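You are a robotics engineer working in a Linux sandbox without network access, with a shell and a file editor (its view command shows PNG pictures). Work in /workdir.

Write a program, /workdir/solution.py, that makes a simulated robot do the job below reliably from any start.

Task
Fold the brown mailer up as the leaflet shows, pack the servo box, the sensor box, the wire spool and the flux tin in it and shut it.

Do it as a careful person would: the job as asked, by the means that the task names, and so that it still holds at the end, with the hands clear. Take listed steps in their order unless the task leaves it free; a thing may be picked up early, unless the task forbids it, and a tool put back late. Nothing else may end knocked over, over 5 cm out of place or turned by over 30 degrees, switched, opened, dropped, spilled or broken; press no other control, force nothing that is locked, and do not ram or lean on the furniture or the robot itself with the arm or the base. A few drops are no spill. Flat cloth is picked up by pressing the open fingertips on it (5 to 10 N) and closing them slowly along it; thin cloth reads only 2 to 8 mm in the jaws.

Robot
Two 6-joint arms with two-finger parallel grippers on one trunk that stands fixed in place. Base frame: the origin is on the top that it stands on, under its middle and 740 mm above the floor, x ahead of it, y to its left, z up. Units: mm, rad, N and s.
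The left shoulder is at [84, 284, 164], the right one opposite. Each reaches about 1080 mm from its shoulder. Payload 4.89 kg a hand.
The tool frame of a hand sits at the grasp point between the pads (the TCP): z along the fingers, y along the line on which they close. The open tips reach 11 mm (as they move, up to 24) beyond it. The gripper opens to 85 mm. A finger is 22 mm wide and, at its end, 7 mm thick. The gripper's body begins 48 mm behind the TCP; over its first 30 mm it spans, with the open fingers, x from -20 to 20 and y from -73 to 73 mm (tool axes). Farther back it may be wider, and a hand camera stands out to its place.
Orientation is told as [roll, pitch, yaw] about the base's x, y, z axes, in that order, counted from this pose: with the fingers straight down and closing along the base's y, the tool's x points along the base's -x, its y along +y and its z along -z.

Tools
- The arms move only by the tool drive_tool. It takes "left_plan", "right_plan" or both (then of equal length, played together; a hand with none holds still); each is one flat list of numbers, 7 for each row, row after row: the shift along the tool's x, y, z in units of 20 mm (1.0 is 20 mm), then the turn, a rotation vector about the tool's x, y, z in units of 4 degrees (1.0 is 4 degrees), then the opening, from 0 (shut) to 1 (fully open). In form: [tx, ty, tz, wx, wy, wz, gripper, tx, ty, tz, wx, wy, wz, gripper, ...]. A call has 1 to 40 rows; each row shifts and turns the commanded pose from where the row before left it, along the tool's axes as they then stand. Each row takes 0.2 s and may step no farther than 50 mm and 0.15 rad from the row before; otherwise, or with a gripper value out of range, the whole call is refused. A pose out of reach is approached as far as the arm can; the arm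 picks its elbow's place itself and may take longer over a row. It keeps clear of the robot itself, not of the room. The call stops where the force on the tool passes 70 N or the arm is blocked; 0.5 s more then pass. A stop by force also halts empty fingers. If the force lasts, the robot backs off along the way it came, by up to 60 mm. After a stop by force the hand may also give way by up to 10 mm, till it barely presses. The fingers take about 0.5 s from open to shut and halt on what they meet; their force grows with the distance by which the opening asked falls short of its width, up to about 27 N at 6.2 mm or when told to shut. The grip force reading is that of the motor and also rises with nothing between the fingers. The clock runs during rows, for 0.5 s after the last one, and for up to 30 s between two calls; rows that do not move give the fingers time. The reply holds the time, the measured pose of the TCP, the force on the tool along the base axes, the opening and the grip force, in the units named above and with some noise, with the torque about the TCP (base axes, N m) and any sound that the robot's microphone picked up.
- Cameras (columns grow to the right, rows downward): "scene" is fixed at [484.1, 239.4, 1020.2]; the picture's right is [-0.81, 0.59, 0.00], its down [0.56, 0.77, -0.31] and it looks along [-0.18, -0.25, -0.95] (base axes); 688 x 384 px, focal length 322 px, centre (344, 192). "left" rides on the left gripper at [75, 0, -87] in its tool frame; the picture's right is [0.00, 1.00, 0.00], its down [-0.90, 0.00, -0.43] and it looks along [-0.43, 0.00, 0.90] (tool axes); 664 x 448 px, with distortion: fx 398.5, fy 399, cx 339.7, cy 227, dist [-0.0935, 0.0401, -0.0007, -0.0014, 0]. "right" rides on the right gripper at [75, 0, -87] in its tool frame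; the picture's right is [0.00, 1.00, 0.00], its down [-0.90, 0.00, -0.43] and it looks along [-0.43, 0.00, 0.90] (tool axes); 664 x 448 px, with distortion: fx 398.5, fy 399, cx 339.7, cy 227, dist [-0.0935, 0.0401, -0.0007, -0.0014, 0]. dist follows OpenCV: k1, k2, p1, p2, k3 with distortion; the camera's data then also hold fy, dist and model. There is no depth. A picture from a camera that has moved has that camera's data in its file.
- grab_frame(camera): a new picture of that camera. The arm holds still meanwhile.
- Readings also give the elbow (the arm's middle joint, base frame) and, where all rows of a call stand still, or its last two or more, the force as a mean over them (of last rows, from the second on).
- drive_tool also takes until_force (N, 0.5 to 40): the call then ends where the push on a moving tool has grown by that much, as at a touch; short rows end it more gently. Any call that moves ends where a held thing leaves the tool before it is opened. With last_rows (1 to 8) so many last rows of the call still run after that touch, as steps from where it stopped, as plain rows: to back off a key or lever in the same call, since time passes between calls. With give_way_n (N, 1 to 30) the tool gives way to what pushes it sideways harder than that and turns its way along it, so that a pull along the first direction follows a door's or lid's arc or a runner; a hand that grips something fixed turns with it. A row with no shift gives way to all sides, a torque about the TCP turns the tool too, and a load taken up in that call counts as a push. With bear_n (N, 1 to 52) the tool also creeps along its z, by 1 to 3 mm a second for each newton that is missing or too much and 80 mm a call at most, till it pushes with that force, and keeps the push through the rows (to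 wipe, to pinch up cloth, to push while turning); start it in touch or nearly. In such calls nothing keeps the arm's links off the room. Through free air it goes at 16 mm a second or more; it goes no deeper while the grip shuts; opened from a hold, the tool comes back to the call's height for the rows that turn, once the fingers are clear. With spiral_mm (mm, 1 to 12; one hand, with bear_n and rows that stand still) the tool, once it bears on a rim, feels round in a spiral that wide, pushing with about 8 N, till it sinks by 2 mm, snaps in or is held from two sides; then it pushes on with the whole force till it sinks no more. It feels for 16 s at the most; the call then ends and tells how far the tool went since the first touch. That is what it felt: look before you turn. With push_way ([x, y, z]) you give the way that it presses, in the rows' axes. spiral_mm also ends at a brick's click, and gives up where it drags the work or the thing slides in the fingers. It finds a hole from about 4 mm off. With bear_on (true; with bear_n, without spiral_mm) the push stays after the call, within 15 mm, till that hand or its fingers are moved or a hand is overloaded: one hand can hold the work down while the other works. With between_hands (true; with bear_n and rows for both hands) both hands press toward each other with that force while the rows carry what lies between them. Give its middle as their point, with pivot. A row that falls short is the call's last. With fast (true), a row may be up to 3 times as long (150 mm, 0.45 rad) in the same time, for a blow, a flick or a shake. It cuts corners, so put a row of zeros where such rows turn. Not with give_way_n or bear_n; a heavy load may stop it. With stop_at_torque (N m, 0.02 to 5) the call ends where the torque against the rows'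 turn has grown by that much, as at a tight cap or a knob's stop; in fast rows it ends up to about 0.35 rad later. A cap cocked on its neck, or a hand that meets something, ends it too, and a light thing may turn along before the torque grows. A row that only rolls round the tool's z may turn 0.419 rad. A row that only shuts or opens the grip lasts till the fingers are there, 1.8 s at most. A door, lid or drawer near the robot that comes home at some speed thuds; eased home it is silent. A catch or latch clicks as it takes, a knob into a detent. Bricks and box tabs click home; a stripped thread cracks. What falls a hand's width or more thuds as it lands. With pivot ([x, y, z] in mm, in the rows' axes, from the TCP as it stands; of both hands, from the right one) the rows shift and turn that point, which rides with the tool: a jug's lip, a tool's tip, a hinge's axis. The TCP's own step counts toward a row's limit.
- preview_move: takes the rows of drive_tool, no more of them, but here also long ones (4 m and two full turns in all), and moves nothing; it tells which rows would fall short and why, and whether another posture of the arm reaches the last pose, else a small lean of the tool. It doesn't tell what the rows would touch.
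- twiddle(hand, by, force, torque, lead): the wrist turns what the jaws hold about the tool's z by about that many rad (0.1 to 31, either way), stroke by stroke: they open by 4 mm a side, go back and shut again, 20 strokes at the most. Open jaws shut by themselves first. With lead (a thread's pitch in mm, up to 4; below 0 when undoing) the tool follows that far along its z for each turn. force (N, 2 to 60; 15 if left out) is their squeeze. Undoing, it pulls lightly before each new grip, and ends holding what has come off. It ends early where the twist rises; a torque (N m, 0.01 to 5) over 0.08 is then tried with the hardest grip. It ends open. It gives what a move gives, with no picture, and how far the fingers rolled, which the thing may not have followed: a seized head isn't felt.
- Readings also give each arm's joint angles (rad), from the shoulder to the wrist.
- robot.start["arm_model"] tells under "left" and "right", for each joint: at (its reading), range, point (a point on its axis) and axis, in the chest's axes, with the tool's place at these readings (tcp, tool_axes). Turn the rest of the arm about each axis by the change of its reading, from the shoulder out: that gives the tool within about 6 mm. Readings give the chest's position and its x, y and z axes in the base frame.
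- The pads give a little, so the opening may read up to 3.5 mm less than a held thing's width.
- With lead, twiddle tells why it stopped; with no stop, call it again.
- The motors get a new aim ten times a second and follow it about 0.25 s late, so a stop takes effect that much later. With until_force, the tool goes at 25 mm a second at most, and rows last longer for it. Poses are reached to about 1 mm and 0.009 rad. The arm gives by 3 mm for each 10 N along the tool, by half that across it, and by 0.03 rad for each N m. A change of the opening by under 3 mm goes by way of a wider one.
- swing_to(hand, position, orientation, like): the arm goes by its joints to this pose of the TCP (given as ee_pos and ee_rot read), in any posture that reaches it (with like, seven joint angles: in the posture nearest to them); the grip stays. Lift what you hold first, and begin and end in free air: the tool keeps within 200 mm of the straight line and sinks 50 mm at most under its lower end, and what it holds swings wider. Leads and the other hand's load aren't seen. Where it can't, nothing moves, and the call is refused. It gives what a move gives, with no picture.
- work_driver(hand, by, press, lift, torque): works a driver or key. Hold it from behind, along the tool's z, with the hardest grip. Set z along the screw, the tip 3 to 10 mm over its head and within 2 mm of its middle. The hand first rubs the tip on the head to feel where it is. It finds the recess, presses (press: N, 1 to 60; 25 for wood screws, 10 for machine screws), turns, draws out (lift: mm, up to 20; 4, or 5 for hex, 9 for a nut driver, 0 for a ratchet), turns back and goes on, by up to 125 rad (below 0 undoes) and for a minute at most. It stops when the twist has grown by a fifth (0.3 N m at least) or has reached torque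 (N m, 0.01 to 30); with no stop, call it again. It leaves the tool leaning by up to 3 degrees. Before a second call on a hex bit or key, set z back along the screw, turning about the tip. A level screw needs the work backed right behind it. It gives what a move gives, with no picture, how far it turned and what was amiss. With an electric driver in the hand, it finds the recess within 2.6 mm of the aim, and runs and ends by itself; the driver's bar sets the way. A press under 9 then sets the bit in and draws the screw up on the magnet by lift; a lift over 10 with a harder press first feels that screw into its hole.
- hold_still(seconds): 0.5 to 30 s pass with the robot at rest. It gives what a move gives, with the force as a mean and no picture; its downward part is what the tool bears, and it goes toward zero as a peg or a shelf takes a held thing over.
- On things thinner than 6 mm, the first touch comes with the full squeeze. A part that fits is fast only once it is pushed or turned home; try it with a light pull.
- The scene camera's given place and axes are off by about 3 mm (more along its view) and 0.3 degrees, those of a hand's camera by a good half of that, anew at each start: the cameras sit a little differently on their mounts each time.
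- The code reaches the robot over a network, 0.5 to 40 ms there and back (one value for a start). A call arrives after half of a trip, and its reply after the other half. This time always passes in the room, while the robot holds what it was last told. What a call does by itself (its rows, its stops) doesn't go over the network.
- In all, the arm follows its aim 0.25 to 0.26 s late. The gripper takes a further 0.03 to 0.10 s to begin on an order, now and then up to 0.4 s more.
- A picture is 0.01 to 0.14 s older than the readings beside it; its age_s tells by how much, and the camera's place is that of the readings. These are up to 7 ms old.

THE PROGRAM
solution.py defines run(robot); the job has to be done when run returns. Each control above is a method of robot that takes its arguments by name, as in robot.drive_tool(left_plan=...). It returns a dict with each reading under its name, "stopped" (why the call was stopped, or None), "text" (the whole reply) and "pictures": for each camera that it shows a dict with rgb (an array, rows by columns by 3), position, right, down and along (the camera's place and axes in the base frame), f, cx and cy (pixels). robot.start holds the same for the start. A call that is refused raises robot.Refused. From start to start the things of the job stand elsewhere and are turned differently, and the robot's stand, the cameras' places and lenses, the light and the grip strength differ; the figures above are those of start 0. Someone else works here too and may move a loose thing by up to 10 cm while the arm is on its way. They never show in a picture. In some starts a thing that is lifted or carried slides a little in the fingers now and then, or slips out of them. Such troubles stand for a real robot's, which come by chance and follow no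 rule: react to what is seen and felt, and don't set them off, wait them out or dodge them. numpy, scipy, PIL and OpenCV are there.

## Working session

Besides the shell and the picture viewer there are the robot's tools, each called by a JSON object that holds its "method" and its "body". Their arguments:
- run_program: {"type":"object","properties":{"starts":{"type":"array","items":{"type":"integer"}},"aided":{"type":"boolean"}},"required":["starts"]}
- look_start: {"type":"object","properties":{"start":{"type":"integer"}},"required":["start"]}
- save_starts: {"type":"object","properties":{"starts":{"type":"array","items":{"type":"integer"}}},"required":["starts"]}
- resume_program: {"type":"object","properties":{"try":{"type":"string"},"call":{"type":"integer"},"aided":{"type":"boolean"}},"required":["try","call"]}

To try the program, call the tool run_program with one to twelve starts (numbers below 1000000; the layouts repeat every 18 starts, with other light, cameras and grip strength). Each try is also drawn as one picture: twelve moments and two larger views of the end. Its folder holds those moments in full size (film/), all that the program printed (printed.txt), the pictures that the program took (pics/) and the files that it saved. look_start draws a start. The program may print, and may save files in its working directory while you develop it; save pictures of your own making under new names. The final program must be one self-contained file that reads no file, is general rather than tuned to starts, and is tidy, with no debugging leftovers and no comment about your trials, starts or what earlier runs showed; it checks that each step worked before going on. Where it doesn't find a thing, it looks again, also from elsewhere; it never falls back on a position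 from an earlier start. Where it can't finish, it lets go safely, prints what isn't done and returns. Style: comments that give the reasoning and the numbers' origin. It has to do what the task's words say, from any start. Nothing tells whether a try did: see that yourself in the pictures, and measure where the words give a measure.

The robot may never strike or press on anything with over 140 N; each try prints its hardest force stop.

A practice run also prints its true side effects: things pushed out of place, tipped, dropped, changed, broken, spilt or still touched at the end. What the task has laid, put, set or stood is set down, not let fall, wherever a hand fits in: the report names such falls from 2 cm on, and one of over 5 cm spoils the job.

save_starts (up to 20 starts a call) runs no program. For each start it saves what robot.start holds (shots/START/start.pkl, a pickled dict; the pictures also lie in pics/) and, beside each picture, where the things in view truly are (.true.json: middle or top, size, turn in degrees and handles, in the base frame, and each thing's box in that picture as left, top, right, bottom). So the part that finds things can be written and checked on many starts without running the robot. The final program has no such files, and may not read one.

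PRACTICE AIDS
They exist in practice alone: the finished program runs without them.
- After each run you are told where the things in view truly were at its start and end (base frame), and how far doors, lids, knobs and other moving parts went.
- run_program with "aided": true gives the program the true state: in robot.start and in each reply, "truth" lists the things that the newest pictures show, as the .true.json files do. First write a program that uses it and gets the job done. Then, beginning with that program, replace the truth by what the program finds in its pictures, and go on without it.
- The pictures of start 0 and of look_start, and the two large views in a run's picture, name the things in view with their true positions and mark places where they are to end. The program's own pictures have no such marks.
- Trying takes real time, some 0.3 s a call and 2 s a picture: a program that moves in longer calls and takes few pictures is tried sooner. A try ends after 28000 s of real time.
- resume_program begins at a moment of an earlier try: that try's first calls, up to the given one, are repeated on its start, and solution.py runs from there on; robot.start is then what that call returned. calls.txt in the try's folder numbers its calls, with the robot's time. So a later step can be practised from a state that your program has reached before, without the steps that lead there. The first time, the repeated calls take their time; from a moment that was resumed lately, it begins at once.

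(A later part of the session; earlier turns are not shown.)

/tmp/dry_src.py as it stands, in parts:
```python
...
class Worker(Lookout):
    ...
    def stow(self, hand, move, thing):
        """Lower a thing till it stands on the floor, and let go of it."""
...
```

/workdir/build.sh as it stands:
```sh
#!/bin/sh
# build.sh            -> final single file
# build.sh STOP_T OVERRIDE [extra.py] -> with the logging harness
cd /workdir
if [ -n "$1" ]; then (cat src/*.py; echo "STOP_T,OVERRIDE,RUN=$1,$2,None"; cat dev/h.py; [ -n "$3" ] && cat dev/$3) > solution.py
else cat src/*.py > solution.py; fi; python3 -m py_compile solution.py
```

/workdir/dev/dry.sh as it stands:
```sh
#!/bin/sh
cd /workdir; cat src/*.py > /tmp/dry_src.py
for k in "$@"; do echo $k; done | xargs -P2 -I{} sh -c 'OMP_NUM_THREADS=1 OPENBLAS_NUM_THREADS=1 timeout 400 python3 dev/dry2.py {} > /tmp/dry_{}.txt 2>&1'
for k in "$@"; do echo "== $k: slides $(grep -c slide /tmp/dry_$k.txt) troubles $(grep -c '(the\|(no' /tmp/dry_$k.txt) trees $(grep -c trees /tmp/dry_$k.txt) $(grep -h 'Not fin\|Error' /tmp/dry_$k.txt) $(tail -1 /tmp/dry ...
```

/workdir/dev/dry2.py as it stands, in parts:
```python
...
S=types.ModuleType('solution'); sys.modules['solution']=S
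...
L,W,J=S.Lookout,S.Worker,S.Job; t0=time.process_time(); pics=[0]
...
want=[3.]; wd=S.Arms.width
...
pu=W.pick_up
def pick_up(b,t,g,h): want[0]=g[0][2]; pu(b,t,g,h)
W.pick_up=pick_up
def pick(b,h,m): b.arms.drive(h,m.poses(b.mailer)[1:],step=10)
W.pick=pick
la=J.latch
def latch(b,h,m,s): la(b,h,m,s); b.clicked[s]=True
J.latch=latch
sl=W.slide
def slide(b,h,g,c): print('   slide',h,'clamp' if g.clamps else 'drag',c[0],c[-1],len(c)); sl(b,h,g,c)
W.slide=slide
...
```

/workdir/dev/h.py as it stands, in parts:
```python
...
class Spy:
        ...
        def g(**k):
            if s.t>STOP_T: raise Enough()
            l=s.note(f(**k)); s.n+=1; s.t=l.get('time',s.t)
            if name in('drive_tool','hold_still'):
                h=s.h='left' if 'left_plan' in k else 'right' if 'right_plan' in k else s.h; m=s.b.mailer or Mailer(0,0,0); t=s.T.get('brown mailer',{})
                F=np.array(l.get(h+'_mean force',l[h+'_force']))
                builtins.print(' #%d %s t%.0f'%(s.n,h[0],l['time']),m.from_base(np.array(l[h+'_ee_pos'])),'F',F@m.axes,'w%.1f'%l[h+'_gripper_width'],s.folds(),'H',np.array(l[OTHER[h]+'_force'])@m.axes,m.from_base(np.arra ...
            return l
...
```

```bash
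cd /workdir; python3 - <<'E'
from dev.sub import *
sub('dev/dry2.py',"def pick_up(b,t,g,h): want[0]=g[0][2]; pu(b,t,g,h)","def pick_up(b,t,g,h):\n    want[0]=g[0][2]\n    try: pu(b,t,g,h)\n    except S.Trouble: want[0]=3.; raise\nso=W.stow\ndef stow(b,*a):\n    try: so(b,*a)\n    finally: want[0]=3.\nW.stow=stow")
E
dev/dry.sh 3 2 7 0; for k in 2 7 3; do grep -v "trees\|^ \[" /tmp/dry_$k.txt | grep -B3 -A3 "^("; echo; done
```

```text
== 3: slides 7 troubles 0 trees 0  END t=980 cpu=59 pics=86
== 2: slides 4 troubles 2 trees 1  END t=917 cpu=46 pics=83
== 7: slides 6 troubles 2 trees 4  END t=1006 cpu=54 pics=87
== 0: slides 5 troubles 0 trees 1  END t=943 cpu=48 pics=80
   brought out [182. 310. -95.] [197.8 286.8 -82.1] Grasp(merit=np.float64(-0.527792059004139), hand='right', grip=(90, 15, 52), opening=72)
   t=605 cpu=30
pack the sensor box
(the left arm cannot make way)
(the left arm cannot make way)
   slide left clamp [295.  20. -39.] [267. -36. 246.] 6
   t=673 cpu=40
pack the wire spool

   brought out [172. 294.  99.] [154.7 252.8  60. ] Grasp(merit=np.float64(0.09647142024067534), hand='right', grip=(160, 15, 38), opening=58)
   t=738 cpu=35
pack the flux tin
(the left arm cannot make way)
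(the left arm cannot make way)
   slide left clamp [ 240.   20. -148.] [212. -36.  62.] 11
   t=799 cpu=40
fold the left wing
```

```bash
cd /workdir; cat dev/h.py; ./build.sh 4000 0; ls runs | tail -3
```

```text
# ======== dev harness
import time, pickle, traceback, builtins, os, resource
np.set_printoptions(precision=1,suppress=True,linewidth=220)
TN={'front':'front wall','back':'back wall','lid':'lid','tuck':'tuck flap'}
for s_,w_ in ((1,'right'),(-1,'left')):
    for a_,b_ in (('front ear','front ear'),('back ear','back ear'),('wing','lid wing'),('outer','outer wall'),('top','wall top'),('inner','inner wall')): TN[a_,s_]=w_+' '+b_
SHORT={k:(k if isinstance(k,str) else ''.join(w[0] for w in k[0].split())+'+-'[k[1]<0]) for k in TN}
class Enough(BaseException): pass
class Spy:
    def __init__(s,robot):
        s.r=robot; s.start=robot.start; s.Refused=robot.Refused; s.T={}; s.seen=set(); s.note(robot.start); s.b=None; s.n=0; s.told={}; s.h='left'; s.t=robot.start['time']; s.f=open('rows.txt','w')
    def note(s,l):
        s.seen=set()
        for t in l.get('truth',[]): s.T[t['name']]=t; s.seen.add(t['name'])
        return l
    def folds(s): return ' '.join('%s=%d'%(SHORT[k],s.T['brown mailer '+n]['now']) for k,n in TN.items() if 'brown mailer '+n in s.T and s.told.get(k,0)!=round(s.T['brown mailer '+n]['now']) and not s.told.update({k:round(s.T['brown mailer '+n]['now'])}))
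    def __getattr__(s,name):
        f=getattr(s.r,name)
        def g(**k):
            if s.t>STOP_T: raise Enough()
            l=s.note(f(**k)); s.n+=1; s.t=l.get('time',s.t)
            if name in('drive_tool','hold_still'):
                h=s.h='left' if 'left_plan' in k else 'right' if 'right_plan' in k else s.h; m=s.b.mailer or Mailer(0,0,0); t=s.T.get('brown mailer',{})
                F=np.array(l.get(h+'_mean force',l[h+'_force']))
                builtins.print(' #%d %s t%.0f'%(s.n,h[0],l['time']),m.from_base(np.array(l[h+'_ee_pos'])),'F',F@m.axes,'w%.1f'%l[h+'_gripper_width'],s.folds(),'H',np.array(l[OTHER[h]+'_force'])@m.axes,m.from_base(np.array(t.get('centre',[0,0,0])))[:2],'%.0f'%wrap(t.get('yaw',0)-m.yaw),t.get('tilt') or '',(l['stopped'] or '')[:110],[x for x in l['text'].split('\n') if 'lick' in x or 'hear' in x or 'thud' in x] or '',file=s.f,flush=True)
            return l
        return g
_run=run
def run(robot):
    global print
    f=open('log.txt','w'); spy=Spy(robot); recs=[]; t0=time.time()
    def print(*a):
        for o in (f,spy.f): builtins.print('[%d t%.0f]'%(spy.n,spy.t),*a,file=o,flush=True)
    def true_mailer(b):
        t=spy.T.get('brown mailer')
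        return t and Mailer(t['centre'][0],t['centre'][1],t['yaw'],{**b.mailer.folds,**{k:spy.T['brown mailer '+n]['now'] for k,n in TN.items() if 'brown mailer '+n in spy.seen}})
    def compare(b,tag,names=()):
        m=true_mailer(b)
        if not m: return print('   ',tag,b.mailer.place,' '.join('%s=%.0f'%(SHORT[k],b.mailer.folds[k]) for k in names))
        e=np.r_[m.from_base(b.mailer.origin)[:2],wrap(b.mailer.yaw-m.yaw)]; d={k:b.mailer.folds[k]-m.folds[k] for k in TN}
        fast=[k for k in held_fast(m.folds) if k in held_fast(b.mailer.folds)]
        bad=length(e[:2])>4 or abs(e[2])>2.5 or any(abs(d[k])>10 for k in TN if k not in fast)
        print('   ',tag,'err',e,' '.join('%s=%.0f(%+.0f)'%(SHORT[k],m.folds[k],d[k]) for k in TN if k in names or abs(d[k])>4 and k not in fast),'BAD' if bad else '')
        if bad and OVERRIDE: b.adopt(state_of(m))
    def wrap_method(cls,name):
        def deco(g):
            old=getattr(cls,name); setattr(cls,name,lambda *a,**k:g(old,*a,**k))
        return deco
    @wrap_method(Lookout,'__init__')
    def _(old,b,r): spy.b=b; b.mailer=None; old(b,r)
    @wrap_method(Lookout,'view')
    def _(old,b,camera,picture=None):
        v=old(b,camera,picture); B=[b.arms.balls(h) for h in HANDS]
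        v.rec=dict(call=0 if picture else spy.n,camera=camera,balls=np.vstack([B[0][0],B[1][0]]).astype('f4'),radii=np.r_[B[0][1],B[1][1]].astype('f4'),mount=b.mounts[camera].copy(),truth=[spy.T[n] for n in spy.seen],leaflet=b.leaflet and b.leaflet.corners(),board=b.board and b.board.corners(4),pose=b.arms.pose(camera) if camera!='scene' else None)
        recs.append(('view',v.rec)); return v
    @wrap_method(Lookout,'judge')
    def _(old,b,views,guesses,limits,spread):
        t=time.process_time(); fit=old(b,views,guesses,limits,spread); m=true_mailer(b)
        recs.append(('judge',dict(views=[v.rec for v in views],guesses=guesses,limits=limits,spread=spread,state=fit.state,truth=m and state_of(m))))
        print('      judge',[v.rec['call'] for v in views],views[-1].camera,'match %.2f stray %.2f'%(fit.match,stray_share(views,fit.state)),'sig',fit.sigma[:3],[round(float(fit.sigma[SLOT[n]]),1) for n in limits],'%.1fs'%(time.process_time()-t)); return fit
    @wrap_method(Lookout,'look')
    def _(old,b,outcomes=({},),limits=None,**k):
        try: old(b,outcomes,limits,**k)
        except Trouble as e:
            print('    LOOK FAILED',e)
            if not OVERRIDE: raise
        compare(b,'look',list(limits or ()))
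    @wrap_method(Lookout,'glance')
    def _(old,b,hand):
        was=b.mailer.place
        prior=state_of(b.mailer)
        try: return old(b,hand)
        finally:
            m=true_mailer(b); recs.append(('glance',dict(view=[r for k,r in recs if k=='view'][-1],prior=prior,truth=m and state_of(m))))
            compare(b,'glance %s moved %s'%(last_match[0],b.mailer.place-was))
    global borne_out
    last_match=['']; old_borne=borne_out
    def borne_out(views,fit,match): last_match[0]='m%.2f s%.2f'%(fit.match,stray_share(views,fit.state)); return old_borne(views,fit,match)
    @wrap_method(Lookout,'find_room')
    def _(old,b,views,margin):
        r=old(b,views,margin); T=spy.T; ax=lambda s:np.degrees(np.arctan2(s.axes[1,0],s.axes[0,0]))
        tr=lambda key:[(np.array(t['centre'][:2]),t['yaw']) for n,t in T.items() if key in n and 'centre' in t][:1]
        print('    room',r,'table',b.room.table.origin[:2],'%.0f'%ax(b.room.table),'leaflet',(b.leaflet.origin+96*heading(ax(b.leaflet)+90))[:2],'%.0f'%ax(b.leaflet),tr('leaflet'),'board',b.board.origin[:2],'%.0f'%ax(b.board),tr('board'),'blank',b.mailer.place); return r
    @wrap_method(Lookout,'calibrate')
    def _(old,b):
        old(b); print('    mounts',*[np.round(b.mounts[h]*[1,1,1,10,10,10],1) for h in HANDS]); compare(b,'calibrated')
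    @wrap_method(Lookout,'note_things')
    def _(old,b,view,things=None,enough=SEEN):
        found=old(b,view,things,enough); out=[]
        for t in things or b.things:
            T=spy.T.get(t.name)
            if t in found: out.append('%s %s'%(t.name[:4],'%s/%s'%(t.place,t.foot) if not T else np.r_[t.place[:2]-T['centre'][:2],0 if t.round else wrap(t.place[2]-T['yaw'],180),t.foot+t.height/2-T['centre'][2]]))
            elif things: out.append(t.name[:4]+' MISSED')
            if things and T and t.foot==CARD: out.append('in box at %s %.0f'%(true_mailer(b).from_base(np.array(T['centre'])),wrap(T['yaw']-b.mailer.yaw,180)))
        print('    things',view.rec['call'],view.camera,*out); return found
    @wrap_method(Thing,'slide_in')
    def _(old,t,view,p,R):
        r=old(t,view,p,R); T=spy.T.get(t.name); print('    slide_in',r,T and (np.array(T['centre'])-p)@R); return r
    @wrap_method(Worker,'slide')
    def _(old,b,h,g,c): print('  slide',h,'clamp' if g.clamps else 'drag',c[0],c[-1],len(c)); old(b,h,g,c)
    @wrap_method(Worker,'bring_out')
    def _(old,b,t): was=t.place; old(b,t); print('  brought out',was,t.place,b.grasp[1:])
    @wrap_method(Worker,'prepare')
    def _(old,b,task):
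        h,m=old(b,task); o=b.holding and b.holding[1]
        print('  prepared',h,m.p[2],m.R[2][:,2]*100,'hold',o and (o.p[3],o.R[3][:,2]*100),'cpu %.0f real %.0f mem %d'%(time.process_time(),time.time()-t0,resource.getrusage(0).ru_maxrss/1e3)); return h,m
    @wrap_method(Job,'stand_clear')
    def _(old,b):
        old(b); spy.grab_frame(camera='scene'); print('FINAL',' '.join('%s=%d'%(SHORT[k],spy.T['brown mailer '+n]['now']) for k,n in TN.items() if 'brown mailer '+n in spy.T))
    try: (RUN or _run)(spy)
    except Enough: print('ENOUGH')
    except Exception: print('CRASH',traceback.format_exc())
    print('END cpu %.0f real %.0f'%(time.process_time(),time.time()-t0),os.getpid(),os.cpu_count())
    pickle.dump(recs,open('recs.pkl','wb'))
044_start0
044_start1
044_start11
```

{"method": "run_program", "body": {"starts": [20,21,23,26,28,29,32,33,37,36], "aided": true}}

```text
start 20: the program ran to its end; ended at 902 s after 387 calls; force stops 0; side effects: none; picture: runs/045_start20/film.png
truly, at the start (base frame, mm): brown mailer middle [323.0, -148.0, 2.0], turned 96.0 degrees; servo box middle [182.0, 310.0, 17.0], turned -95.0 degrees; brown mailer inside top [319.0, -149.0, 3.0], turned 96.0 degrees; sensor box middle [282.0, 203.0, 17.0], turned -105.0 degrees; wire spool middle [168.0, 221.0, 17.0], turned -99.0 degrees; flux tin middle [296.0, 292.0, 17.0], turned -79.0 degrees; brown mailer front wall middle [408.0, -140.0, 2.0], turned to -0.0 degrees (shut 90.0, open 0.0); brown mailer right front ear middle [395.0, -26.0, 2.0], turned to -0.0 degrees (shut 90.0, open 0.0); brown mailer left front ear middle [418.0, -254.0, 2.0], turned to -0.0 degrees (shut 90.0, open 0.0); brown mailer right outer wall middle [311.0,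 -26.0, 2.0], turned to -0.0 degrees (shut 90.0, open 0.0); packing board middle [234.0, 256.0, 4.0], turned -99.0 degrees; brown mailer right wall top middle [308.0, 6.0, 2.0], turned to 0.0 degrees (shut 90.0, open 0.0); brown mailer right inner wall middle [305.0, 38.0, 2.0], turned to 0.0 degrees (shut 90.0, open 0.0); brown mailer left outer wall middle [335.0, -270.0, 2.0], turned to -0.0 degrees (shut 90.0, open 0.0); brown mailer left wall top middle [338.0, -302.0, 2.0], turned to 0.0 degrees (shut 90.0, open 0.0); brown mailer back wall middle [238.0, -157.0, 2.0], turned to -0.0 degrees (shut 90.0, open 0.0)
truly, at the end (base frame, mm): brown mailer middle [277.0, 18.0, 2.0], turned 19.0 degrees; servo box middle [284.0, 1.0, 12.0], turned -161.0 degrees; brown mailer inside top [276.0, 22.0, 3.0], turned 19.0 degrees; sensor box middle [282.0, 203.0, 17.0], turned -105.0 degrees; wire spool middle [168.0, 221.0, 17.0], turned -99.0 degrees; flux tin middle [296.0, 292.0, 17.0], turned -79.0 degrees; brown mailer tuck flap middle [245.0, 112.0, 186.0], turned to 23.4 degrees (shut 90.0, open 0.0); brown mailer left lid wing middle [154.0, 59.0, 111.0], turned to 0.3 degrees (shut 90.0, open 0.0); brown mailer right lid wing middle [349.0, 126.0, 111.0], turned to 0.2 degrees (shut 90.0, open 0.0); brown mailer lid middle [252.0, 92.0, 110.0], turned to -23.2 degrees (shut 90.0, open 0.0); brown mailer left wall top middle [192.0, -11.0, 59.0], turned to 91.4 degrees (shut 90.0, open 0.0); brown mailer left outer wall middle [189.0, -12.0, 31.0], turned to 89.5 degrees (shut 90.0, open 0.0); brown mailer left inner wall middle [196.0, -10.0, 31.0], turned to 87.8 degrees (shut 90.0, open 0.0); brown mailer right wall top middle [363.0, 47.0, 59.0], turned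 to 94.9 degrees (shut 90.0, open 0.0); brown mailer front wall middle [296.0, -35.0, 30.0], turned to 89.7 degrees (shut 90.0, open 0.0); brown mailer back wall middle [259.0, 72.0, 31.0], turned to 90.0 degrees (shut 90.0, open 0.0)
truly, parts that move: brown mailer front wall turns from 90 (shut) to 0 (open) degrees: -0 at the start, -0 to 145.4 on the way, 89.7 at the end; brown mailer right front ear turns from 90 (shut) to 0 (open) degrees: -0 at the start, -25.1 to 147.4 on the way, 89.5 at the end; brown mailer left front ear turns from 90 (shut) to 0 (open) degrees: -0 at the start, -25.1 to 151.7 on the way, 89.5 at the end; brown mailer right outer wall turns from 90 (shut) to 0 (open) degrees: -0 at the start, -0 to 90.3 on the way, 89.6 at the end; brown mailer right wall top turns from 90 (shut) to 0 (open) degrees: 0 at the start, 0 to 99.1 on the way, 94.9 at the end; brown mailer right inner wall turns from 90 (shut) to 0 (open) degrees: 0 at the start, 0 to 110.3 on the way, 85.5 at the end; brown mailer left outer wall turns from 90 (shut) to 0 (open) degrees: -0 at the start, -0 to 90.3 on the way, 89.5 at the end; brown mailer left wall top turns from 90 (shut) to 0 (open) degrees: 0 at the start, 0 to 99 on the way, 91.4 at the end

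start 21: the program ran to its end; ended at 890 s after 396 calls; force stops 0; side effects: none; picture: runs/045_start21/film.png
truly, at the start (base frame, mm): brown mailer middle [302.0, -85.0, 2.0], turned 120.0 degrees; servo box middle [269.0, 204.0, 17.0], turned 36.0 degrees; brown mailer inside top [298.0, -87.0, 3.0], turned 120.0 degrees; sensor box middle [284.0, 349.0, 17.0], turned 26.0 degrees; wire spool middle [345.0, 252.0, 17.0], turned 32.0 degrees; flux tin middle [208.0, 301.0, 17.0], turned 52.0 degrees; packing board middle [275.0, 279.0, 4.0], turned 32.0 degrees; brown mailer left front ear middle [432.0, -142.0, 2.0], turned to -0.0 degrees (shut 90.0, open 0.0); brown mailer front wall middle [375.0, -42.0, 2.0], turned to 0.0 degrees (shut 90.0, open 0.0); brown mailer left outer wall middle [363.0, -191.0, 2.0], turned to -0.0 degrees (shut 90.0, open 0.0); brown mailer left wall top middle [379.0, -219.0, 2.0], turned to 0.0 degrees (shut 90.0, open 0.0); brown mailer left inner wall middle [395.0, -246.0, 2.0], turned to 0.0 degrees (shut 90.0, open 0.0); brown mailer right front ear middle [317.0, 57.0, 2.0], turned to -0.0 degrees (shut 90.0, open 0.0); brown mailer right inner wall middle [208.0, 77.0, 2.0], turned to 0.0 degrees (shut 90.0, open 0.0); brown mailer right wall top middle [224.0, 49.0, 2.0], turned to 0.0 degrees (shut 90.0, open 0.0); brown mailer right outer wall middle [240.0, 21.0, 2.0], turned to -0.0 degrees (shut 90.0, open 0.0)
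truly, at the end (base frame, mm): brown mailer middle [285.0, -140.0, 2.0], turned -85.0 degrees; servo box middle [268.0, -139.0, 12.0], turned 95.0 degrees; brown mailer inside top [289.0, -140.0, 3.0], turned -85.0 degrees; sensor box middle [350.0, 250.0, 35.0], turned -9.0 degrees; flux tin middle [208.0, 301.0, 17.0], turned 52.0 degrees; packing board middle [275.0, 279.0, 4.0], turned 32.0 degrees
truly, parts that move: brown mailer left front ear turns from 90 (shut) to 0 (open) degrees: -0 at the start, -27.9 to 155.8 on the way, 89.5 at the end; brown mailer front wall turns from 90 (shut) to 0 (open) degrees: 0 at the start, 0 to 146.9 on the way, 89.9 at the end; brown mailer left outer wall turns from 90 (shut) to 0 (open) degrees: -0 at the start, -0 to 90.3 on the way, 89.5 at the end; brown mailer left wall top turns from 90 (shut) to 0 (open) degrees: 0 at the start, 0 to 99 on the way, 91.2 at the end; brown mailer left inner wall turns from 90 (shut) to 0 (open) degrees: 0 at the start, 0 to 99.5 on the way, 88 at the end; brown mailer right front ear turns from 90 (shut) to 0 (open) degrees: -0 at the start, -27.9 to 153.1 on the way, 89.5 at the end; brown mailer right inner wall turns from 90 (shut) to 0 (open) degrees: 0 at the start, 0 to 108.2 on the way, 90.6 at the end; brown mailer right wall top turns from 90 (shut) to 0 (open) degrees: 0 at the start, 0 to 99 on the way, 88.7 at the end

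start 23: the program ran to its end; ended at 1312 s after 563 calls; force stops 0; side effects: none; picture: runs/045_start23/film.png
truly, at the start (base frame, mm): brown mailer middle [302.0, -85.0, 2.0], turned 62.0 degrees; servo box middle [219.0, 314.0, 17.0], turned -6.0 degrees; brown mailer inside top [298.0, -83.0, 3.0], turned 62.0 degrees; sensor box middle [327.0, 413.0, 17.0], turned -16.0 degrees; wire spool middle [307.0, 299.0, 17.0], turned -10.0 degrees; flux tin middle [238.0, 428.0, 17.0], turned 10.0 degrees; brown mailer right front ear middle [430.0, -24.0, 2.0], turned to -0.0 degrees (shut 90.0, open 0.0); brown mailer right inner wall middle [390.0, 79.0, 2.0], turned to 0.0 degrees (shut 90.0, open 0.0); brown mailer right wall top middle [375.0, 51.0, 2.0], turned to 0.0 degrees (shut 90.0, open 0.0); brown mailer right outer wall middle [360.0, 23.0, 2.0], turned to -0.0 degrees (shut 90.0, open 0.0); packing board middle [273.0, 366.0, 4.0], turned -10.0 degrees; brown mailer front wall middle [377.0, -126.0, 2.0], turned to 0.0 degrees (shut 90.0, open 0.0); brown mailer right back ear middle [282.0, 56.0, 2.0], turned to 0.0 degrees (shut 90.0, open 0.0); brown mailer back wall middle [226.0, -45.0, 2.0], turned to -0.0 degrees (shut 90.0, open 0.0); brown mailer right lid wing middle [201.0, 86.0, 2.0], turned to 0.0 degrees (shut 90.0, open 0.0); brown mailer left front ear middle [322.0, -226.0, 2.0], turned to -0.0 degrees (shut 90.0, open 0.0)
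truly, at the end (base frame, mm): brown mailer middle [263.0, -8.0, 2.0], turned -90.0 degrees; brown mailer lid middle [263.0, -8.0, 57.0], turned to 91.1 degrees (shut 90.0, open 0.0); brown mailer left wall top middle [263.0, 82.0, 59.0], turned to 92.7 degrees (shut 90.0, open 0.0); brown mailer front wall middle [205.0, -8.0, 30.0], turned to 88.5 degrees (shut 90.0, open 0.0); brown mailer tuck flap middle [209.0, -8.0, 29.0], turned to 88.5 degrees (shut 90.0, open 0.0); brown mailer left lid wing middle [263.0, 72.0, 36.0], turned to 93.4 degrees (shut 90.0, open 0.0); brown mailer left front ear middle [231.0, 82.0, 30.0], turned to 89.5 degrees (shut 90.0, open 0.0); brown mailer left inner wall middle [263.0, 78.0, 31.0], turned to 86.6 degrees (shut 90.0, open 0.0); brown mailer left outer wall middle [263.0, 85.0, 31.0], turned to 89.5 degrees (shut 90.0, open 0.0); brown mailer right wall top middle [262.0, -99.0, 59.0], turned to 93.2 degrees (shut 90.0, open 0.0); brown mailer back wall middle [319.0, -9.0, 31.0], turned to 91.3 degrees (shut 90.0, open 0.0); brown mailer right lid wing middle [263.0, -89.0, 36.0], turned to 93.7 degrees (shut 90.0, open 0.0); brown mailer right front ear middle [230.0, -98.0, 30.0], turned to 89.5 degrees (shut 90.0, open 0.0); brown mailer right inner wall middle [262.0, -95.0, 31.0], turned to 86.1 degrees (shut 90.0, open 0.0); brown mailer right outer wall middle [262.0, -102.0, 31.0], turned to 89.5 degrees (shut 90.0, open 0.0); packing board middle [280.0, 376.0, 4.0], turned -5.0 degrees
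truly, parts that move: brown mailer right front ear turns from 90 (shut) to 0 (open) degrees: -0 at the start, -27.9 to 147.4 on the way, 89.5 at the end; brown mailer right inner wall turns from 90 (shut) to 0 (open) degrees: 0 at the start, 0 to 109.7 on the way, 86.1 at the end; brown mailer right wall top turns from 90 (shut) to 0 (open) degrees: 0 at the start, 0 to 99 on the way, 93.2 at the end; brown mailer right outer wall turns from 90 (shut) to 0 (open) degrees: -0 at the start, -0 to 90.3 on the way, 89.5 at the end; brown mailer front wall turns from 90 (shut) to 0 (open) degrees: 0 at the start, 0 to 146.3 on the way, 88.5 at the end; brown mailer right back ear turns from 90 (shut) to 0 (open) degrees: 0 at the start, -22.6 to 146.7 on the way, 89.5 at the end; brown mailer back wall turns from 90 (shut) to 0 (open) degrees: -0 at the start, -0.1 to 144.4 on the way, 91.3 at the end; brown mailer right lid wing turns from 90 (shut) to 0 (open) degrees: 0 at the start, 0 to 158 on the way, 93.7 at the end

start 26: the program ran to its end; ended at 871 s after 371 calls; force stops 0; side effects: none; picture: runs/045_start26/film.png
truly, at the start (base frame, mm): brown mailer middle [13.0, -237.0, 2.0], turned 5.0 degrees; servo box middle [397.0, -625.0, 17.0], turned 28.0 degrees; brown mailer inside top [13.0, -233.0, 3.0], turned 5.0 degrees; sensor box middle [433.0, -483.0, 17.0], turned 18.0 degrees; wire spool middle [479.0, -589.0, 17.0], turned 24.0 degrees; flux tin middle [351.0, -520.0, 17.0], turned 44.0 degrees; mailer leaflet middle [367.0, 27.0, 133.0], turned -37.0 degrees; brown mailer right inner wall middle [199.0, -222.0, 2.0], turned to 0.0 degrees (shut 90.0, open 0.0); brown mailer right lid wing middle [102.0, -59.0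, 2.0], turned to 0.0 degrees (shut 90.0, open 0.0); brown mailer right back ear middle [121.0, -144.0, 2.0], turned to 0.0 degrees (shut 90.0, open 0.0); brown mailer right wall top middle [167.0, -224.0, 2.0], turned to 0.0 degrees (shut 90.0, open 0.0); brown mailer right outer wall middle [135.0, -227.0, 2.0], turned to -0.0 degrees (shut 90.0, open 0.0); packing board middle [414.0, -552.0, 4.0], turned 24.0 degrees
truly, at the end (base frame, mm): brown mailer middle [-242.0, 62.0, 2.0], turned 175.0 degrees; servo box middle [397.0, -625.0, 17.0], turned 28.0 degrees; brown mailer inside top [-243.0, 58.0, 3.0], turned 175.0 degrees; wire spool middle [479.0, -589.0, 17.0], turned 24.0 degrees; brown mailer front wall middle [-238.0, 120.0, 30.0], turned to 87.8 degrees (shut 90.0, open 0.0); brown mailer left front ear middle [-149.0, 88.0, 30.0], turned to 88.4 degrees (shut 90.0, open 0.0); brown mailer left back ear middle [-155.0, 13.0, 36.0], turned to 88.2 degrees (shut 90.0, open 0.0); brown mailer right front ear middle [-330.0, 102.0, 30.0], turned to 88.6 degrees (shut 90.0, open 0.0); brown mailer back wall middle [-248.0, -3.0, 29.0], turned to 71.3 degrees (shut 90.0, open 0.0); brown mailer lid middle [-252.0, -51.0, 95.0], turned to -26.5 degrees (shut 90.0, open 0.0); brown mailer left outer wall middle [-120.0, 52.0, 2.0], turned to 0.2 degrees (shut 90.0, open 0.0); brown mailer right back ear middle [-335.0, 28.0, 36.0], turned to 90.7 degrees (shut 90.0, open 0.0); brown mailer left lid wing middle [-149.0, -60.0, 96.0], turned to 0.4 degrees (shut 90.0, open 0.0); brown mailer left wall top middle [-88.0, 50.0, 2.0], turned to -0.0 degrees (shut 90.0, open 0.0); brown mailer tuck flap middle [-256.0, -99.0, 158.0], turned to 23.8 degrees (shut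 90.0, open 0.0); brown mailer right outer wall middle [-364.0, 72.0, 2.0], turned to 0.1 degrees (shut 90.0, open 0.0)
truly, parts that move: brown mailer right inner wall turns from 90 (shut) to 0 (open) degrees: 0 at the start, 0 to 0 on the way, -0 at the end; brown mailer right lid wing turns from 90 (shut) to 0 (open) degrees: 0 at the start, 0 to 0.3 on the way, 0.2 at the end; brown mailer right back ear turns from 90 (shut) to 0 (open) degrees: 0 at the start, -20.3 to 151.9 on the way, 90.7 at the end; brown mailer right wall top turns from 90 (shut) to 0 (open) degrees: 0 at the start, 0 to 0 on the way, -0 at the end; brown mailer right outer wall turns from 90 (shut) to 0 (open) degrees: -0 at the start, -0 to 0.4 on the way, 0.1 at the end; brown mailer tuck flap turns from 90 (shut) to 0 (open) degrees: -0 at the start, -0 to 58.4 on the way, 23.8 at the end; brown mailer lid turns from 90 (shut) to 0 (open) degrees: -0 at the start, -53.9 to 13.2 on the way, -26.5 at the end; brown mailer back wall turns from 90 (shut) to 0 (open) degrees: -0 at the start, -0 to 143.6 on the way, 71.3 at the end

start 28: the program ran to its end; ended at 1247 s after 536 calls; force stops 0; side effects: none; picture: runs/045_start28/film.png
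truly, at the start (base frame, mm): brown mailer middle [21.0, -196.0, 2.0], turned -24.0 degrees; servo box middle [506.0, -485.0, 17.0], turned 91.0 degrees; brown mailer inside top [22.0, -192.0, 3.0], turned -24.0 degrees; sensor box middle [397.0, -389.0, 17.0], turned 81.0 degrees; wire spool middle [512.0, -395.0, 17.0], turned 87.0 degrees; flux tin middle [391.0, -479.0, 17.0], turned 107.0 degrees; mailer leaflet middle [341.0, 66.0, 133.0], turned -41.0 degrees; packing board middle [449.0, -437.0, 4.0], turned 87.0 degrees; brown mailer right lid wing middle [184.0, -81.0, 2.0], turned to 0.0 degrees (shut 90.0, open 0.0)
truly, at the end (base frame, mm): brown mailer middle [214.0, -151.0, 2.0], turned -10.0 degrees; brown mailer right wall top middle [303.0, -167.0, 59.0], turned to 93.5 degrees (shut 90.0, open 0.0); brown mailer left wall top middle [125.0, -135.0, 60.0], turned to 90.8 degrees (shut 90.0, open 0.0); brown mailer right lid wing middle [293.0, -163.0, 36.0], turned to 96.2 degrees (shut 90.0, open 0.0); brown mailer lid middle [214.0, -149.0, 57.0], turned to 92.3 degrees (shut 90.0, open 0.0); brown mailer right outer wall middle [306.0, -167.0, 31.0], turned to 89.5 degrees (shut 90.0, open 0.0); brown mailer right inner wall middle [299.0, -166.0, 31.0], turned to 85.7 degrees (shut 90.0, open 0.0); brown mailer left outer wall middle [122.0, -135.0, 31.0], turned to 89.5 degrees (shut 90.0, open 0.0); brown mailer left lid wing middle [135.0, -136.0, 36.0], turned to 95.2 degrees (shut 90.0, open 0.0); brown mailer left inner wall middle [129.0, -136.0, 31.0], turned to 88.5 degrees (shut 90.0, open 0.0); brown mailer back wall middle [224.0, -95.0, 31.0], turned to 90.0 degrees (shut 90.0, open 0.0); brown mailer tuck flap middle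 [205.0, -203.0, 30.0], turned to 87.1 degrees (shut 90.0, open 0.0); brown mailer front wall middle [204.0, -207.0, 30.0], turned to 89.7 degrees (shut 90.0, open 0.0); mailer leaflet middle [341.0, 66.0, 133.0], turned -41.0 degrees; packing board middle [449.0, -437.0, 4.0], turned 87.0 degrees
truly, parts that move: brown mailer right lid wing turns from 90 (shut) to 0 (open) degrees: 0 at the start, 0 to 161.6 on the way, 96.2 at the end; brown mailer right inner wall turns from 90 (shut) to 0 (open) degrees: 0 at the start, 0 to 108.5 on the way, 85.7 at the end; brown mailer right wall top turns from 90 (shut) to 0 (open) degrees: 0 at the start, 0 to 99 on the way, 93.5 at the end; brown mailer right back ear turns from 90 (shut) to 0 (open) degrees: 0 at the start, -10.1 to 148.7 on the way, 89.5 at the end; brown mailer right outer wall turns from 90 (shut) to 0 (open) degrees: -0 at the start, -0 to 90.2 on the way, 89.5 at the end; brown mailer back wall turns from 90 (shut) to 0 (open) degrees: -0 at the start, -0 to 139.7 on the way, 90 at the end; brown mailer lid turns from 90 (shut) to 0 (open) degrees: -0 at the start, -43.9 to 92.4 on the way, 92.3 at the end; brown mailer right front ear turns from 90 (shut) to 0 (open) degrees: -0 at the start, -27 to 150.2 on the way, 89.5 at the end

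start 29: the program ran to its end; ended at 1453 s after 639 calls; force stops 0; side effects: none; picture: runs/045_start29/film.png
truly, at the start (base frame, mm): brown mailer middle [126.0, 80.0, 2.0], turned -87.0 degrees; servo box middle [312.0, -266.0, 17.0], turned 170.0 degrees; brown mailer inside top [130.0, 81.0, 3.0], turned -87.0 degrees; wire spool middle [225.0, -244.0, 17.0], turned 166.0 degrees; flux tin middle [284.0, -377.0, 17.0], turned -174.0 degrees; mailer leaflet middle [528.0, 144.0, 133.0], turned -100.0 degrees; packing board middle [254.0, -313.0, 4.0], turned 166.0 degrees; brown mailer right lid wing middle [301.0, -14.0, 2.0], turned to 0.0 degrees (shut 90.0, open 0.0); brown mailer tuck flap middle [375.0, 93.0, 2.0], turned to -0.0 degrees (shut 90.0, open 0.0); brown mailer lid middle [295.0, 89.0, 2.0], turned to -0.0 degrees (shut 90.0, open 0.0); brown mailer right back ear middle [216.0, -30.0, 2.0], turned to 0.0 degrees (shut 90.0, open 0.0); brown mailer back wall middle [211.0, 85.0, 2.0], turned to -0.0 degrees (shut 90.0, open 0.0); brown mailer left lid wing middle [291.0, 192.0, 2.0], turned to 0.0 degrees (shut 90.0, open 0.0); brown mailer right wall top middle [134.0, -74.0, 2.0], turned to 0.0 degrees (shut 90.0, open 0.0); brown mailer right outer wall middle [132.0, -42.0, 2.0], turned to -0.0 degrees (shut 90.0, open 0.0); brown mailer right inner wall middle [135.0, -106.0, 2.0], turned to 0.0 degrees (shut 90.0, open 0.0)
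truly, at the end (base frame, mm): brown mailer middle [298.0, 109.0, 2.0], turned -98.0 degrees; brown mailer left wall top middle [311.0, 198.0, 59.0], turned to 91.8 degrees (shut 90.0, open 0.0); brown mailer lid middle [298.0, 109.0, 57.0], turned to 91.1 degrees (shut 90.0, open 0.0); brown mailer front wall middle [240.0, 117.0, 30.0], turned to 85.9 degrees (shut 90.0, open 0.0); brown mailer left front ear middle [278.0, 203.0, 31.0], turned to 89.5 degrees (shut 90.0, open 0.0); brown mailer tuck flap middle [245.0, 116.0, 29.0], turned to 88.4 degrees (shut 90.0, open 0.0); brown mailer left lid wing middle [310.0, 189.0, 36.0], turned to 93.1 degrees (shut 90.0, open 0.0); brown mailer left inner wall middle [310.0, 194.0, 31.0], turned to 87.5 degrees (shut 90.0, open 0.0); brown mailer left outer wall middle [311.0, 201.0, 31.0], turned to 89.5 degrees (shut 90.0, open 0.0); brown mailer right wall top middle [286.0, 19.0, 59.0], turned to 92.3 degrees (shut 90.0, open 0.0); brown mailer right front ear middle [252.0, 24.0, 31.0], turned to 89.5 degrees (shut 90.0, open 0.0); brown mailer back wall middle [353.0, 101.0, 31.0], turned to 91.3 degrees (shut 90.0, open 0.0); brown mailer right inner wall middle [286.0, 23.0, 31.0], turned to 87.0 degrees (shut 90.0, open 0.0); brown mailer right outer wall middle [285.0, 16.0, 31.0], turned to 89.5 degrees (shut 90.0, open 0.0); mailer leaflet middle [528.0, 144.0, 133.0], turned -100.0 degrees
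truly, parts that move: brown mailer right lid wing turns from 90 (shut) to 0 (open) degrees: 0 at the start, 0 to 158.1 on the way, 93.9 at the end; brown mailer tuck flap turns from 90 (shut) to 0 (open) degrees: -0 at the start, -0 to 115.6 on the way, 88.4 at the end; brown mailer lid turns from 90 (shut) to 0 (open) degrees: -0 at the start, -51.6 to 91.2 on the way, 91.1 at the end; brown mailer right back ear turns from 90 (shut) to 0 (open) degrees: 0 at the start, -8.6 to 152 on the way, 89.5 at the end; brown mailer back wall turns from 90 (shut) to 0 (open) degrees: -0 at the start, -0.1 to 138.9 on the way, 91.3 at the end; brown mailer left lid wing turns from 90 (shut) to 0 (open) degrees: 0 at the start, 0 to 156.8 on the way, 93.1 at the end; brown mailer right wall top turns from 90 (shut) to 0 (open) degrees: 0 at the start, 0 to 99.2 on the way, 92.3 at the end; brown mailer right outer wall turns from 90 (shut) to 0 (open) degrees: -0 at the start, -0 to 90.4 on the way, 89.5 at the end

start 32: the program ran to its end; ended at 1043 s after 433 calls; force stops 0; side effects: none; picture: runs/045_start32/film.png
truly, at the start (base frame, mm): brown mailer middle [56.0, -205.0, 2.0], turned -65.0 degrees; servo box middle [420.0, -596.0, 17.0], turned 77.0 degrees; brown mailer inside top [60.0, -203.0, 3.0], turned -65.0 degrees; sensor box middle [336.0, -476.0, 17.0], turned 67.0 degrees; wire spool middle [446.0, -510.0, 17.0], turned 73.0 degrees; flux tin middle [310.0, -562.0, 17.0], turned 93.0 degrees; mailer leaflet middle [361.0, 45.0, 133.0], turned -56.0 degrees; brown mailer tuck flap middle [282.0, -99.0, 2.0], turned to -0.0 degrees (shut 90.0, open 0.0); brown mailer right lid wing middle [254.0, -226.0, 2.0], turned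 to 0.0 degrees (shut 90.0, open 0.0); brown mailer lid middle [210.0, -133.0, 2.0], turned to -0.0 degrees (shut 90.0, open 0.0); packing board middle [376.0, -535.0, 4.0], turned 73.0 degrees; brown mailer left lid wing middle [167.0, -39.0, 2.0], turned to 0.0 degrees (shut 90.0, open 0.0)
truly, at the end (base frame, mm): brown mailer middle [278.0, -183.0, 2.0], turned -32.0 degrees; servo box middle [270.0, -198.0, 12.0], turned 148.0 degrees; brown mailer inside top [280.0, -180.0, 3.0], turned -32.0 degrees; sensor box middle [336.0, -476.0, 17.0], turned 67.0 degrees; wire spool middle [446.0, -510.0, 17.0], turned 73.0 degrees; flux tin middle [310.0, -562.0, 17.0], turned 93.0 degrees; packing board middle [376.0, -535.0, 4.0], turned 73.0 degrees; brown mailer right wall top middle [355.0, -231.0, 59.0], turned to 92.7 degrees (shut 90.0, open 0.0); brown mailer right lid wing middle [407.0, -172.0, 111.0], turned to 0.3 degrees (shut 90.0, open 0.0); brown mailer right front ear middle [338.0, -258.0, 29.0], turned to 89.5 degrees (shut 90.0, open 0.0); brown mailer right outer wall middle [358.0, -232.0, 31.0], turned to 89.5 degrees (shut 90.0, open 0.0); brown mailer right inner wall middle [352.0, -229.0, 31.0], turned to 86.6 degrees (shut 90.0, open 0.0); brown mailer tuck flap middle [330.0, -100.0, 186.0], turned to 23.7 degrees (shut 90.0, open 0.0); brown mailer right back ear middle [371.0, -204.0, 29.0], turned to 89.5 degrees (shut 90.0, open 0.0); brown mailer front wall middle [249.0, -231.0, 30.0], turned to 89.9 degrees (shut 90.0, open 0.0); brown mailer lid middle [319.0, -118.0, 110.0], turned to -24.4 degrees (shut 90.0, open 0.0)
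truly, parts that move: brown mailer tuck flap turns from 90 (shut) to 0 (open) degrees: -0 at the start, -0 to 57.7 on the way, 23.7 at the end; brown mailer right lid wing turns from 90 (shut) to 0 (open) degrees: 0 at the start, 0 to 0.5 on the way, 0.3 at the end; brown mailer lid turns from 90 (shut) to 0 (open) degrees: -0 at the start, -50.3 to 12.6 on the way, -24.4 at the end; brown mailer left lid wing turns from 90 (shut) to 0 (open) degrees: 0 at the start, 0 to 0.3 on the way, 0.2 at the end; brown mailer left back ear turns from 90 (shut) to 0 (open) degrees: 0 at the start, -13.5 to 149.5 on the way, 89.5 at the end; brown mailer left inner wall turns from 90 (shut) to 0 (open) degrees: 0 at the start, 0 to 110.7 on the way, 88.4 at the end; brown mailer left wall top turns from 90 (shut) to 0 (open) degrees: 0 at the start, 0 to 98.7 on the way, 90.9 at the end; brown mailer back wall turns from 90 (shut) to 0 (open) degrees: -0 at the start, -0 to 141.3 on the way, 91.1 at the end

start 33: the program ran to its end; ended at 1028 s after 483 calls; force stops 0; side effects: none; picture: runs/045_start33/film.png
truly, at the start (base frame, mm): brown mailer middle [32.0, -207.0, 2.0], turned -16.0 degrees; servo box middle [476.0, -533.0, 17.0], turned 152.0 degrees; brown mailer inside top [34.0, -203.0, 3.0], turned -16.0 degrees; sensor box middle [339.0, -583.0, 17.0], turned 142.0 degrees; wire spool middle [399.0, -485.0, 17.0], turned 148.0 degrees; flux tin middle [415.0, -631.0, 17.0], turned 168.0 degrees; packing board middle [406.0, -560.0, 4.0], turned 148.0 degrees; mailer leaflet middle [352.0, 60.0, 133.0], turned -32.0 degrees; brown mailer right inner wall middle [212.0, -258.0, 2.0], turned to 0.0 degrees (shut 90.0, open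 0.0); brown mailer right front ear middle [120.0, -319.0, 2.0], turned to -0.0 degrees (shut 90.0, open 0.0); brown mailer right wall top middle [181.0, -249.0, 2.0], turned to 0.0 degrees (shut 90.0, open 0.0); brown mailer right outer wall middle [150.0, -240.0, 2.0], turned to -0.0 degrees (shut 90.0, open 0.0); brown mailer right lid wing middle [178.0, -71.0, 2.0], turned to 0.0 degrees (shut 90.0, open 0.0)
truly, at the end (base frame, mm): brown mailer middle [-268.0, 32.0, 2.0], turned 75.0 degrees; servo box middle [476.0, -533.0, 17.0], turned 152.0 degrees; brown mailer inside top [-272.0, 33.0, 3.0], turned 75.0 degrees; sensor box middle [339.0, -583.0, 17.0], turned 142.0 degrees; wire spool middle [399.0, -485.0, 17.0], turned 148.0 degrees; flux tin middle [415.0, -631.0, 17.0], turned 168.0 degrees; brown mailer right lid wing middle [-336.0, 156.0, 105.0], turned to 0.3 degrees (shut 90.0, open 0.0); brown mailer right front ear middle [-212.0, 112.0, 31.0], turned to 86.7 degrees (shut 90.0, open 0.0); brown mailer right back ear middle [-280.0, 129.0, 33.0], turned to 87.2 degrees (shut 90.0, open 0.0); brown mailer right outer wall middle [-237.0, 150.0, 2.0], turned to 0.5 degrees (shut 90.0, open 0.0); brown mailer lid middle [-362.0, 56.0, 104.0], turned to -26.1 degrees (shut 90.0, open 0.0); brown mailer right wall top middle [-229.0, 182.0, 2.0], turned to 0.0 degrees (shut 90.0, open 0.0); brown mailer front wall middle [-211.0, 17.0, 30.0], turned to 86.6 degrees (shut 90.0, open 0.0); brown mailer back wall middle [-327.0, 47.0, 30.0], turned to 80.9 degrees (shut 90.0, open 0.0); brown mailer right inner wall middle [-221.0, 212.0, 2.0], turned to -0.0 degrees (shut 90.0, open 0.0); brown mailer tuck flap middle [-398.0, 66.0, 173.0], turned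 to 22.3 degrees (shut 90.0, open 0.0)
truly, parts that move: brown mailer right inner wall turns from 90 (shut) to 0 (open) degrees: 0 at the start, 0 to 0 on the way, -0 at the end; brown mailer right front ear turns from 90 (shut) to 0 (open) degrees: -0 at the start, -25.5 to 147 on the way, 86.7 at the end; brown mailer right wall top turns from 90 (shut) to 0 (open) degrees: 0 at the start, 0 to 0.1 on the way, 0 at the end; brown mailer right outer wall turns from 90 (shut) to 0 (open) degrees: -0 at the start, -0 to 7.5 on the way, 0.5 at the end; brown mailer right lid wing turns from 90 (shut) to 0 (open) degrees: 0 at the start, 0 to 0.6 on the way, 0.3 at the end; brown mailer tuck flap turns from 90 (shut) to 0 (open) degrees: -0 at the start, -0 to 54.6 on the way, 22.3 at the end; brown mailer lid turns from 90 (shut) to 0 (open) degrees: -0 at the start, -53.2 to 13.2 on the way, -26.1 at the end; brown mailer right back ear turns from 90 (shut) to 0 (open) degrees: 0 at the start, -19.9 to 150.1 on the way, 87.2 at the end

start 37: the program ran to its end; ended at 1073 s after 517 calls; force stops 0; side effects: none; picture: runs/045_start37/film.png
truly, at the start (base frame, mm): brown mailer middle [32.0, -217.0, 2.0], turned -38.0 degrees; servo box middle [443.0, -481.0, 17.0], turned 131.0 degrees; brown mailer inside top [34.0, -214.0, 3.0], turned -38.0 degrees; sensor box middle [297.0, -478.0, 17.0], turned 121.0 degrees; wire spool middle [389.0, -409.0, 17.0], turned 127.0 degrees; flux tin middle [351.0, -550.0, 17.0], turned 147.0 degrees; mailer leaflet middle [367.0, 54.0, 133.0], turned -42.0 degrees; brown mailer right lid wing middle [218.0, -147.0, 2.0], turned to 0.0 degrees (shut 90.0, open 0.0); brown mailer tuck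 flap middle [186.0, -21.0, 2.0], turned to -0.0 degrees (shut 90.0, open 0.0); brown mailer lid middle [136.0, -84.0, 2.0], turned to -0.0 degrees (shut 90.0, open 0.0); brown mailer right back ear middle [174.0, -222.0, 2.0], turned to 0.0 degrees (shut 90.0, open 0.0); packing board middle [368.0, -481.0, 4.0], turned 127.0 degrees
truly, at the end (base frame, mm): brown mailer middle [-277.0, 17.0, 2.0], turned 111.0 degrees; servo box middle [443.0, -481.0, 17.0], turned 131.0 degrees; brown mailer inside top [-281.0, 16.0, 3.0], turned 111.0 degrees; wire spool middle [389.0, -409.0, 17.0], turned 127.0 degrees; flux tin middle [351.0, -550.0, 17.0], turned 147.0 degrees; brown mailer right inner wall middle [-313.0, 112.0, 62.0], turned to 71.5 degrees (shut 90.0, open 0.0); brown mailer right wall top middle [-323.0, 138.0, 50.0], turned to 40.6 degrees (shut 90.0, open 0.0); brown mailer right lid wing middle [-406.0, 78.0, 104.0], turned to 0.3 degrees (shut 90.0, open 0.0); brown mailer right front ear middle [-278.0, 114.0, 31.0], turned to 88.0 degrees (shut 90.0, open 0.0); brown mailer right outer wall middle [-316.0, 121.0, 24.0], turned to 51.3 degrees (shut 90.0, open 0.0); brown mailer right back ear middle [-344.0, 89.0, 33.0], turned to 87.2 degrees (shut 90.0, open 0.0); brown mailer lid middle [-369.0, -18.0, 103.0], turned to -25.8 degrees (shut 90.0, open 0.0); brown mailer tuck flap middle [-404.0, -31.0, 173.0], turned to 23.0 degrees (shut 90.0, open 0.0); brown mailer front wall middle [-223.0, 38.0, 30.0], turned to 86.9 degrees (shut 90.0, open 0.0); brown mailer back wall middle [-334.0, -5.0, 30.0], turned to 80.2 degrees (shut 90.0, open 0.0); brown mailer left lid wing middle [-333.0, -115.0, 104.0], turned to 0.2 degrees (shut 90.0,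 open 0.0)
truly, parts that move: brown mailer right lid wing turns from 90 (shut) to 0 (open) degrees: 0 at the start, 0 to 0.5 on the way, 0.3 at the end; brown mailer tuck flap turns from 90 (shut) to 0 (open) degrees: -0 at the start, -0 to 56 on the way, 23 at the end; brown mailer lid turns from 90 (shut) to 0 (open) degrees: -0 at the start, -51.7 to 13.3 on the way, -25.8 at the end; brown mailer right back ear turns from 90 (shut) to 0 (open) degrees: 0 at the start, -16.7 to 149.6 on the way, 87.2 at the end; brown mailer left lid wing turns from 90 (shut) to 0 (open) degrees: 0 at the start, 0 to 0.3 on the way, 0.2 at the end; brown mailer back wall turns from 90 (shut) to 0 (open) degrees: -0 at the start, -0 to 142.3 on the way, 80.2 at the end; brown mailer right outer wall turns from 90 (shut) to 0 (open) degrees: -0 at the start, -0 to 90.4 on the way, 51.3 at the end; brown mailer left back ear turns from 90 (shut) to 0 (open) degrees: 0 at the start, -16.7 to 148.6 on the way, 88.2 at the end

start 36: the program ran to its end; ended at 1351 s after 604 calls; force stops 0; side effects: none; picture: runs/045_start36/film.png
truly, at the start (base frame, mm): brown mailer middle [306.0, -88.0, 2.0], turned 73.0 degrees; servo box middle [228.0, 219.0, 17.0], turned 17.0 degrees; brown mailer inside top [302.0, -87.0, 3.0], turned 73.0 degrees; sensor box middle [289.0, 351.0, 17.0], turned 7.0 degrees; wire spool middle [315.0, 239.0, 17.0], turned 13.0 degrees; flux tin middle [201.0, 331.0, 17.0], turned 33.0 degrees; packing board middle [257.0, 288.0, 4.0], turned 13.0 degrees; brown mailer right front ear middle [420.0, -3.0, 2.0], turned to -0.0 degrees (shut 90.0, open 0.0); brown mailer front wall middle [387.0, -113.0, 2.0], turned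 to 0.0 degrees (shut 90.0, open 0.0); brown mailer right wall top middle [351.0, 60.0, 2.0], turned to 0.0 degrees (shut 90.0, open 0.0); brown mailer right outer wall middle [342.0, 29.0, 2.0], turned to -0.0 degrees (shut 90.0, open 0.0); brown mailer right inner wall middle [361.0, 91.0, 2.0], turned to 0.0 degrees (shut 90.0, open 0.0); brown mailer left front ear middle [352.0, -222.0, 2.0], turned to -0.0 degrees (shut 90.0, open 0.0); brown mailer right back ear middle [259.0, 47.0, 2.0], turned to 0.0 degrees (shut 90.0, open 0.0)
truly, at the end (base frame, mm): brown mailer middle [254.0, -120.0, 2.0], turned 30.0 degrees; brown mailer right wall top middle [332.0, -75.0, 59.0], turned to 91.3 degrees (shut 90.0, open 0.0); brown mailer right lid wing middle [324.0, -79.0, 36.0], turned to 94.4 degrees (shut 90.0, open 0.0); brown mailer right outer wall middle [335.0, -73.0, 31.0], turned to 89.5 degrees (shut 90.0, open 0.0); brown mailer right inner wall middle [329.0, -76.0, 31.0], turned to 88.0 degrees (shut 90.0, open 0.0); brown mailer left wall top middle [176.0, -165.0, 59.0], turned to 93.2 degrees (shut 90.0, open 0.0); brown mailer lid middle [254.0, -119.0, 57.0], turned to 91.2 degrees (shut 90.0, open 0.0); brown mailer left lid wing middle [184.0, -160.0, 36.0], turned to 92.0 degrees (shut 90.0, open 0.0); brown mailer back wall middle [226.0, -71.0, 31.0], turned to 91.2 degrees (shut 90.0, open 0.0); brown mailer tuck flap middle [281.0, -166.0, 29.0], turned to 88.4 degrees (shut 90.0, open 0.0); brown mailer front wall middle [283.0, -169.0, 30.0], turned to 89.0 degrees (shut 90.0, open 0.0); brown mailer left inner wall middle [179.0, -163.0, 31.0], turned to 86.1 degrees (shut 90.0, open 0.0); brown mailer left outer wall middle [173.0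, -166.0, 31.0], turned to 89.5 degrees (shut 90.0, open 0.0); packing board middle [257.0, 288.0, 4.0], turned 13.0 degrees; mailer leaflet middle [-183.0, -99.0, 133.0], turned 84.0 degrees
truly, parts that move: brown mailer right front ear turns from 90 (shut) to 0 (open) degrees: -0 at the start, -27.9 to 152.2 on the way, 89.5 at the end; brown mailer front wall turns from 90 (shut) to 0 (open) degrees: 0 at the start, 0 to 147 on the way, 89 at the end; brown mailer right wall top turns from 90 (shut) to 0 (open) degrees: 0 at the start, 0 to 99.1 on the way, 91.3 at the end; brown mailer right outer wall turns from 90 (shut) to 0 (open) degrees: -0 at the start, -0 to 90.4 on the way, 89.5 at the end; brown mailer right inner wall turns from 90 (shut) to 0 (open) degrees: 0 at the start, 0 to 109.8 on the way, 88 at the end; brown mailer left front ear turns from 90 (shut) to 0 (open) degrees: -0 at the start, -27.9 to 149.3 on the way, 89.5 at the end; brown mailer right back ear turns from 90 (shut) to 0 (open) degrees: 0 at the start, -9 to 149.5 on the way, 89.5 at the end; brown mailer right lid wing turns from 90 (shut) to 0 (open) degrees: 0 at the start, 0 to 159 on the way, 94.4 at the end
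```

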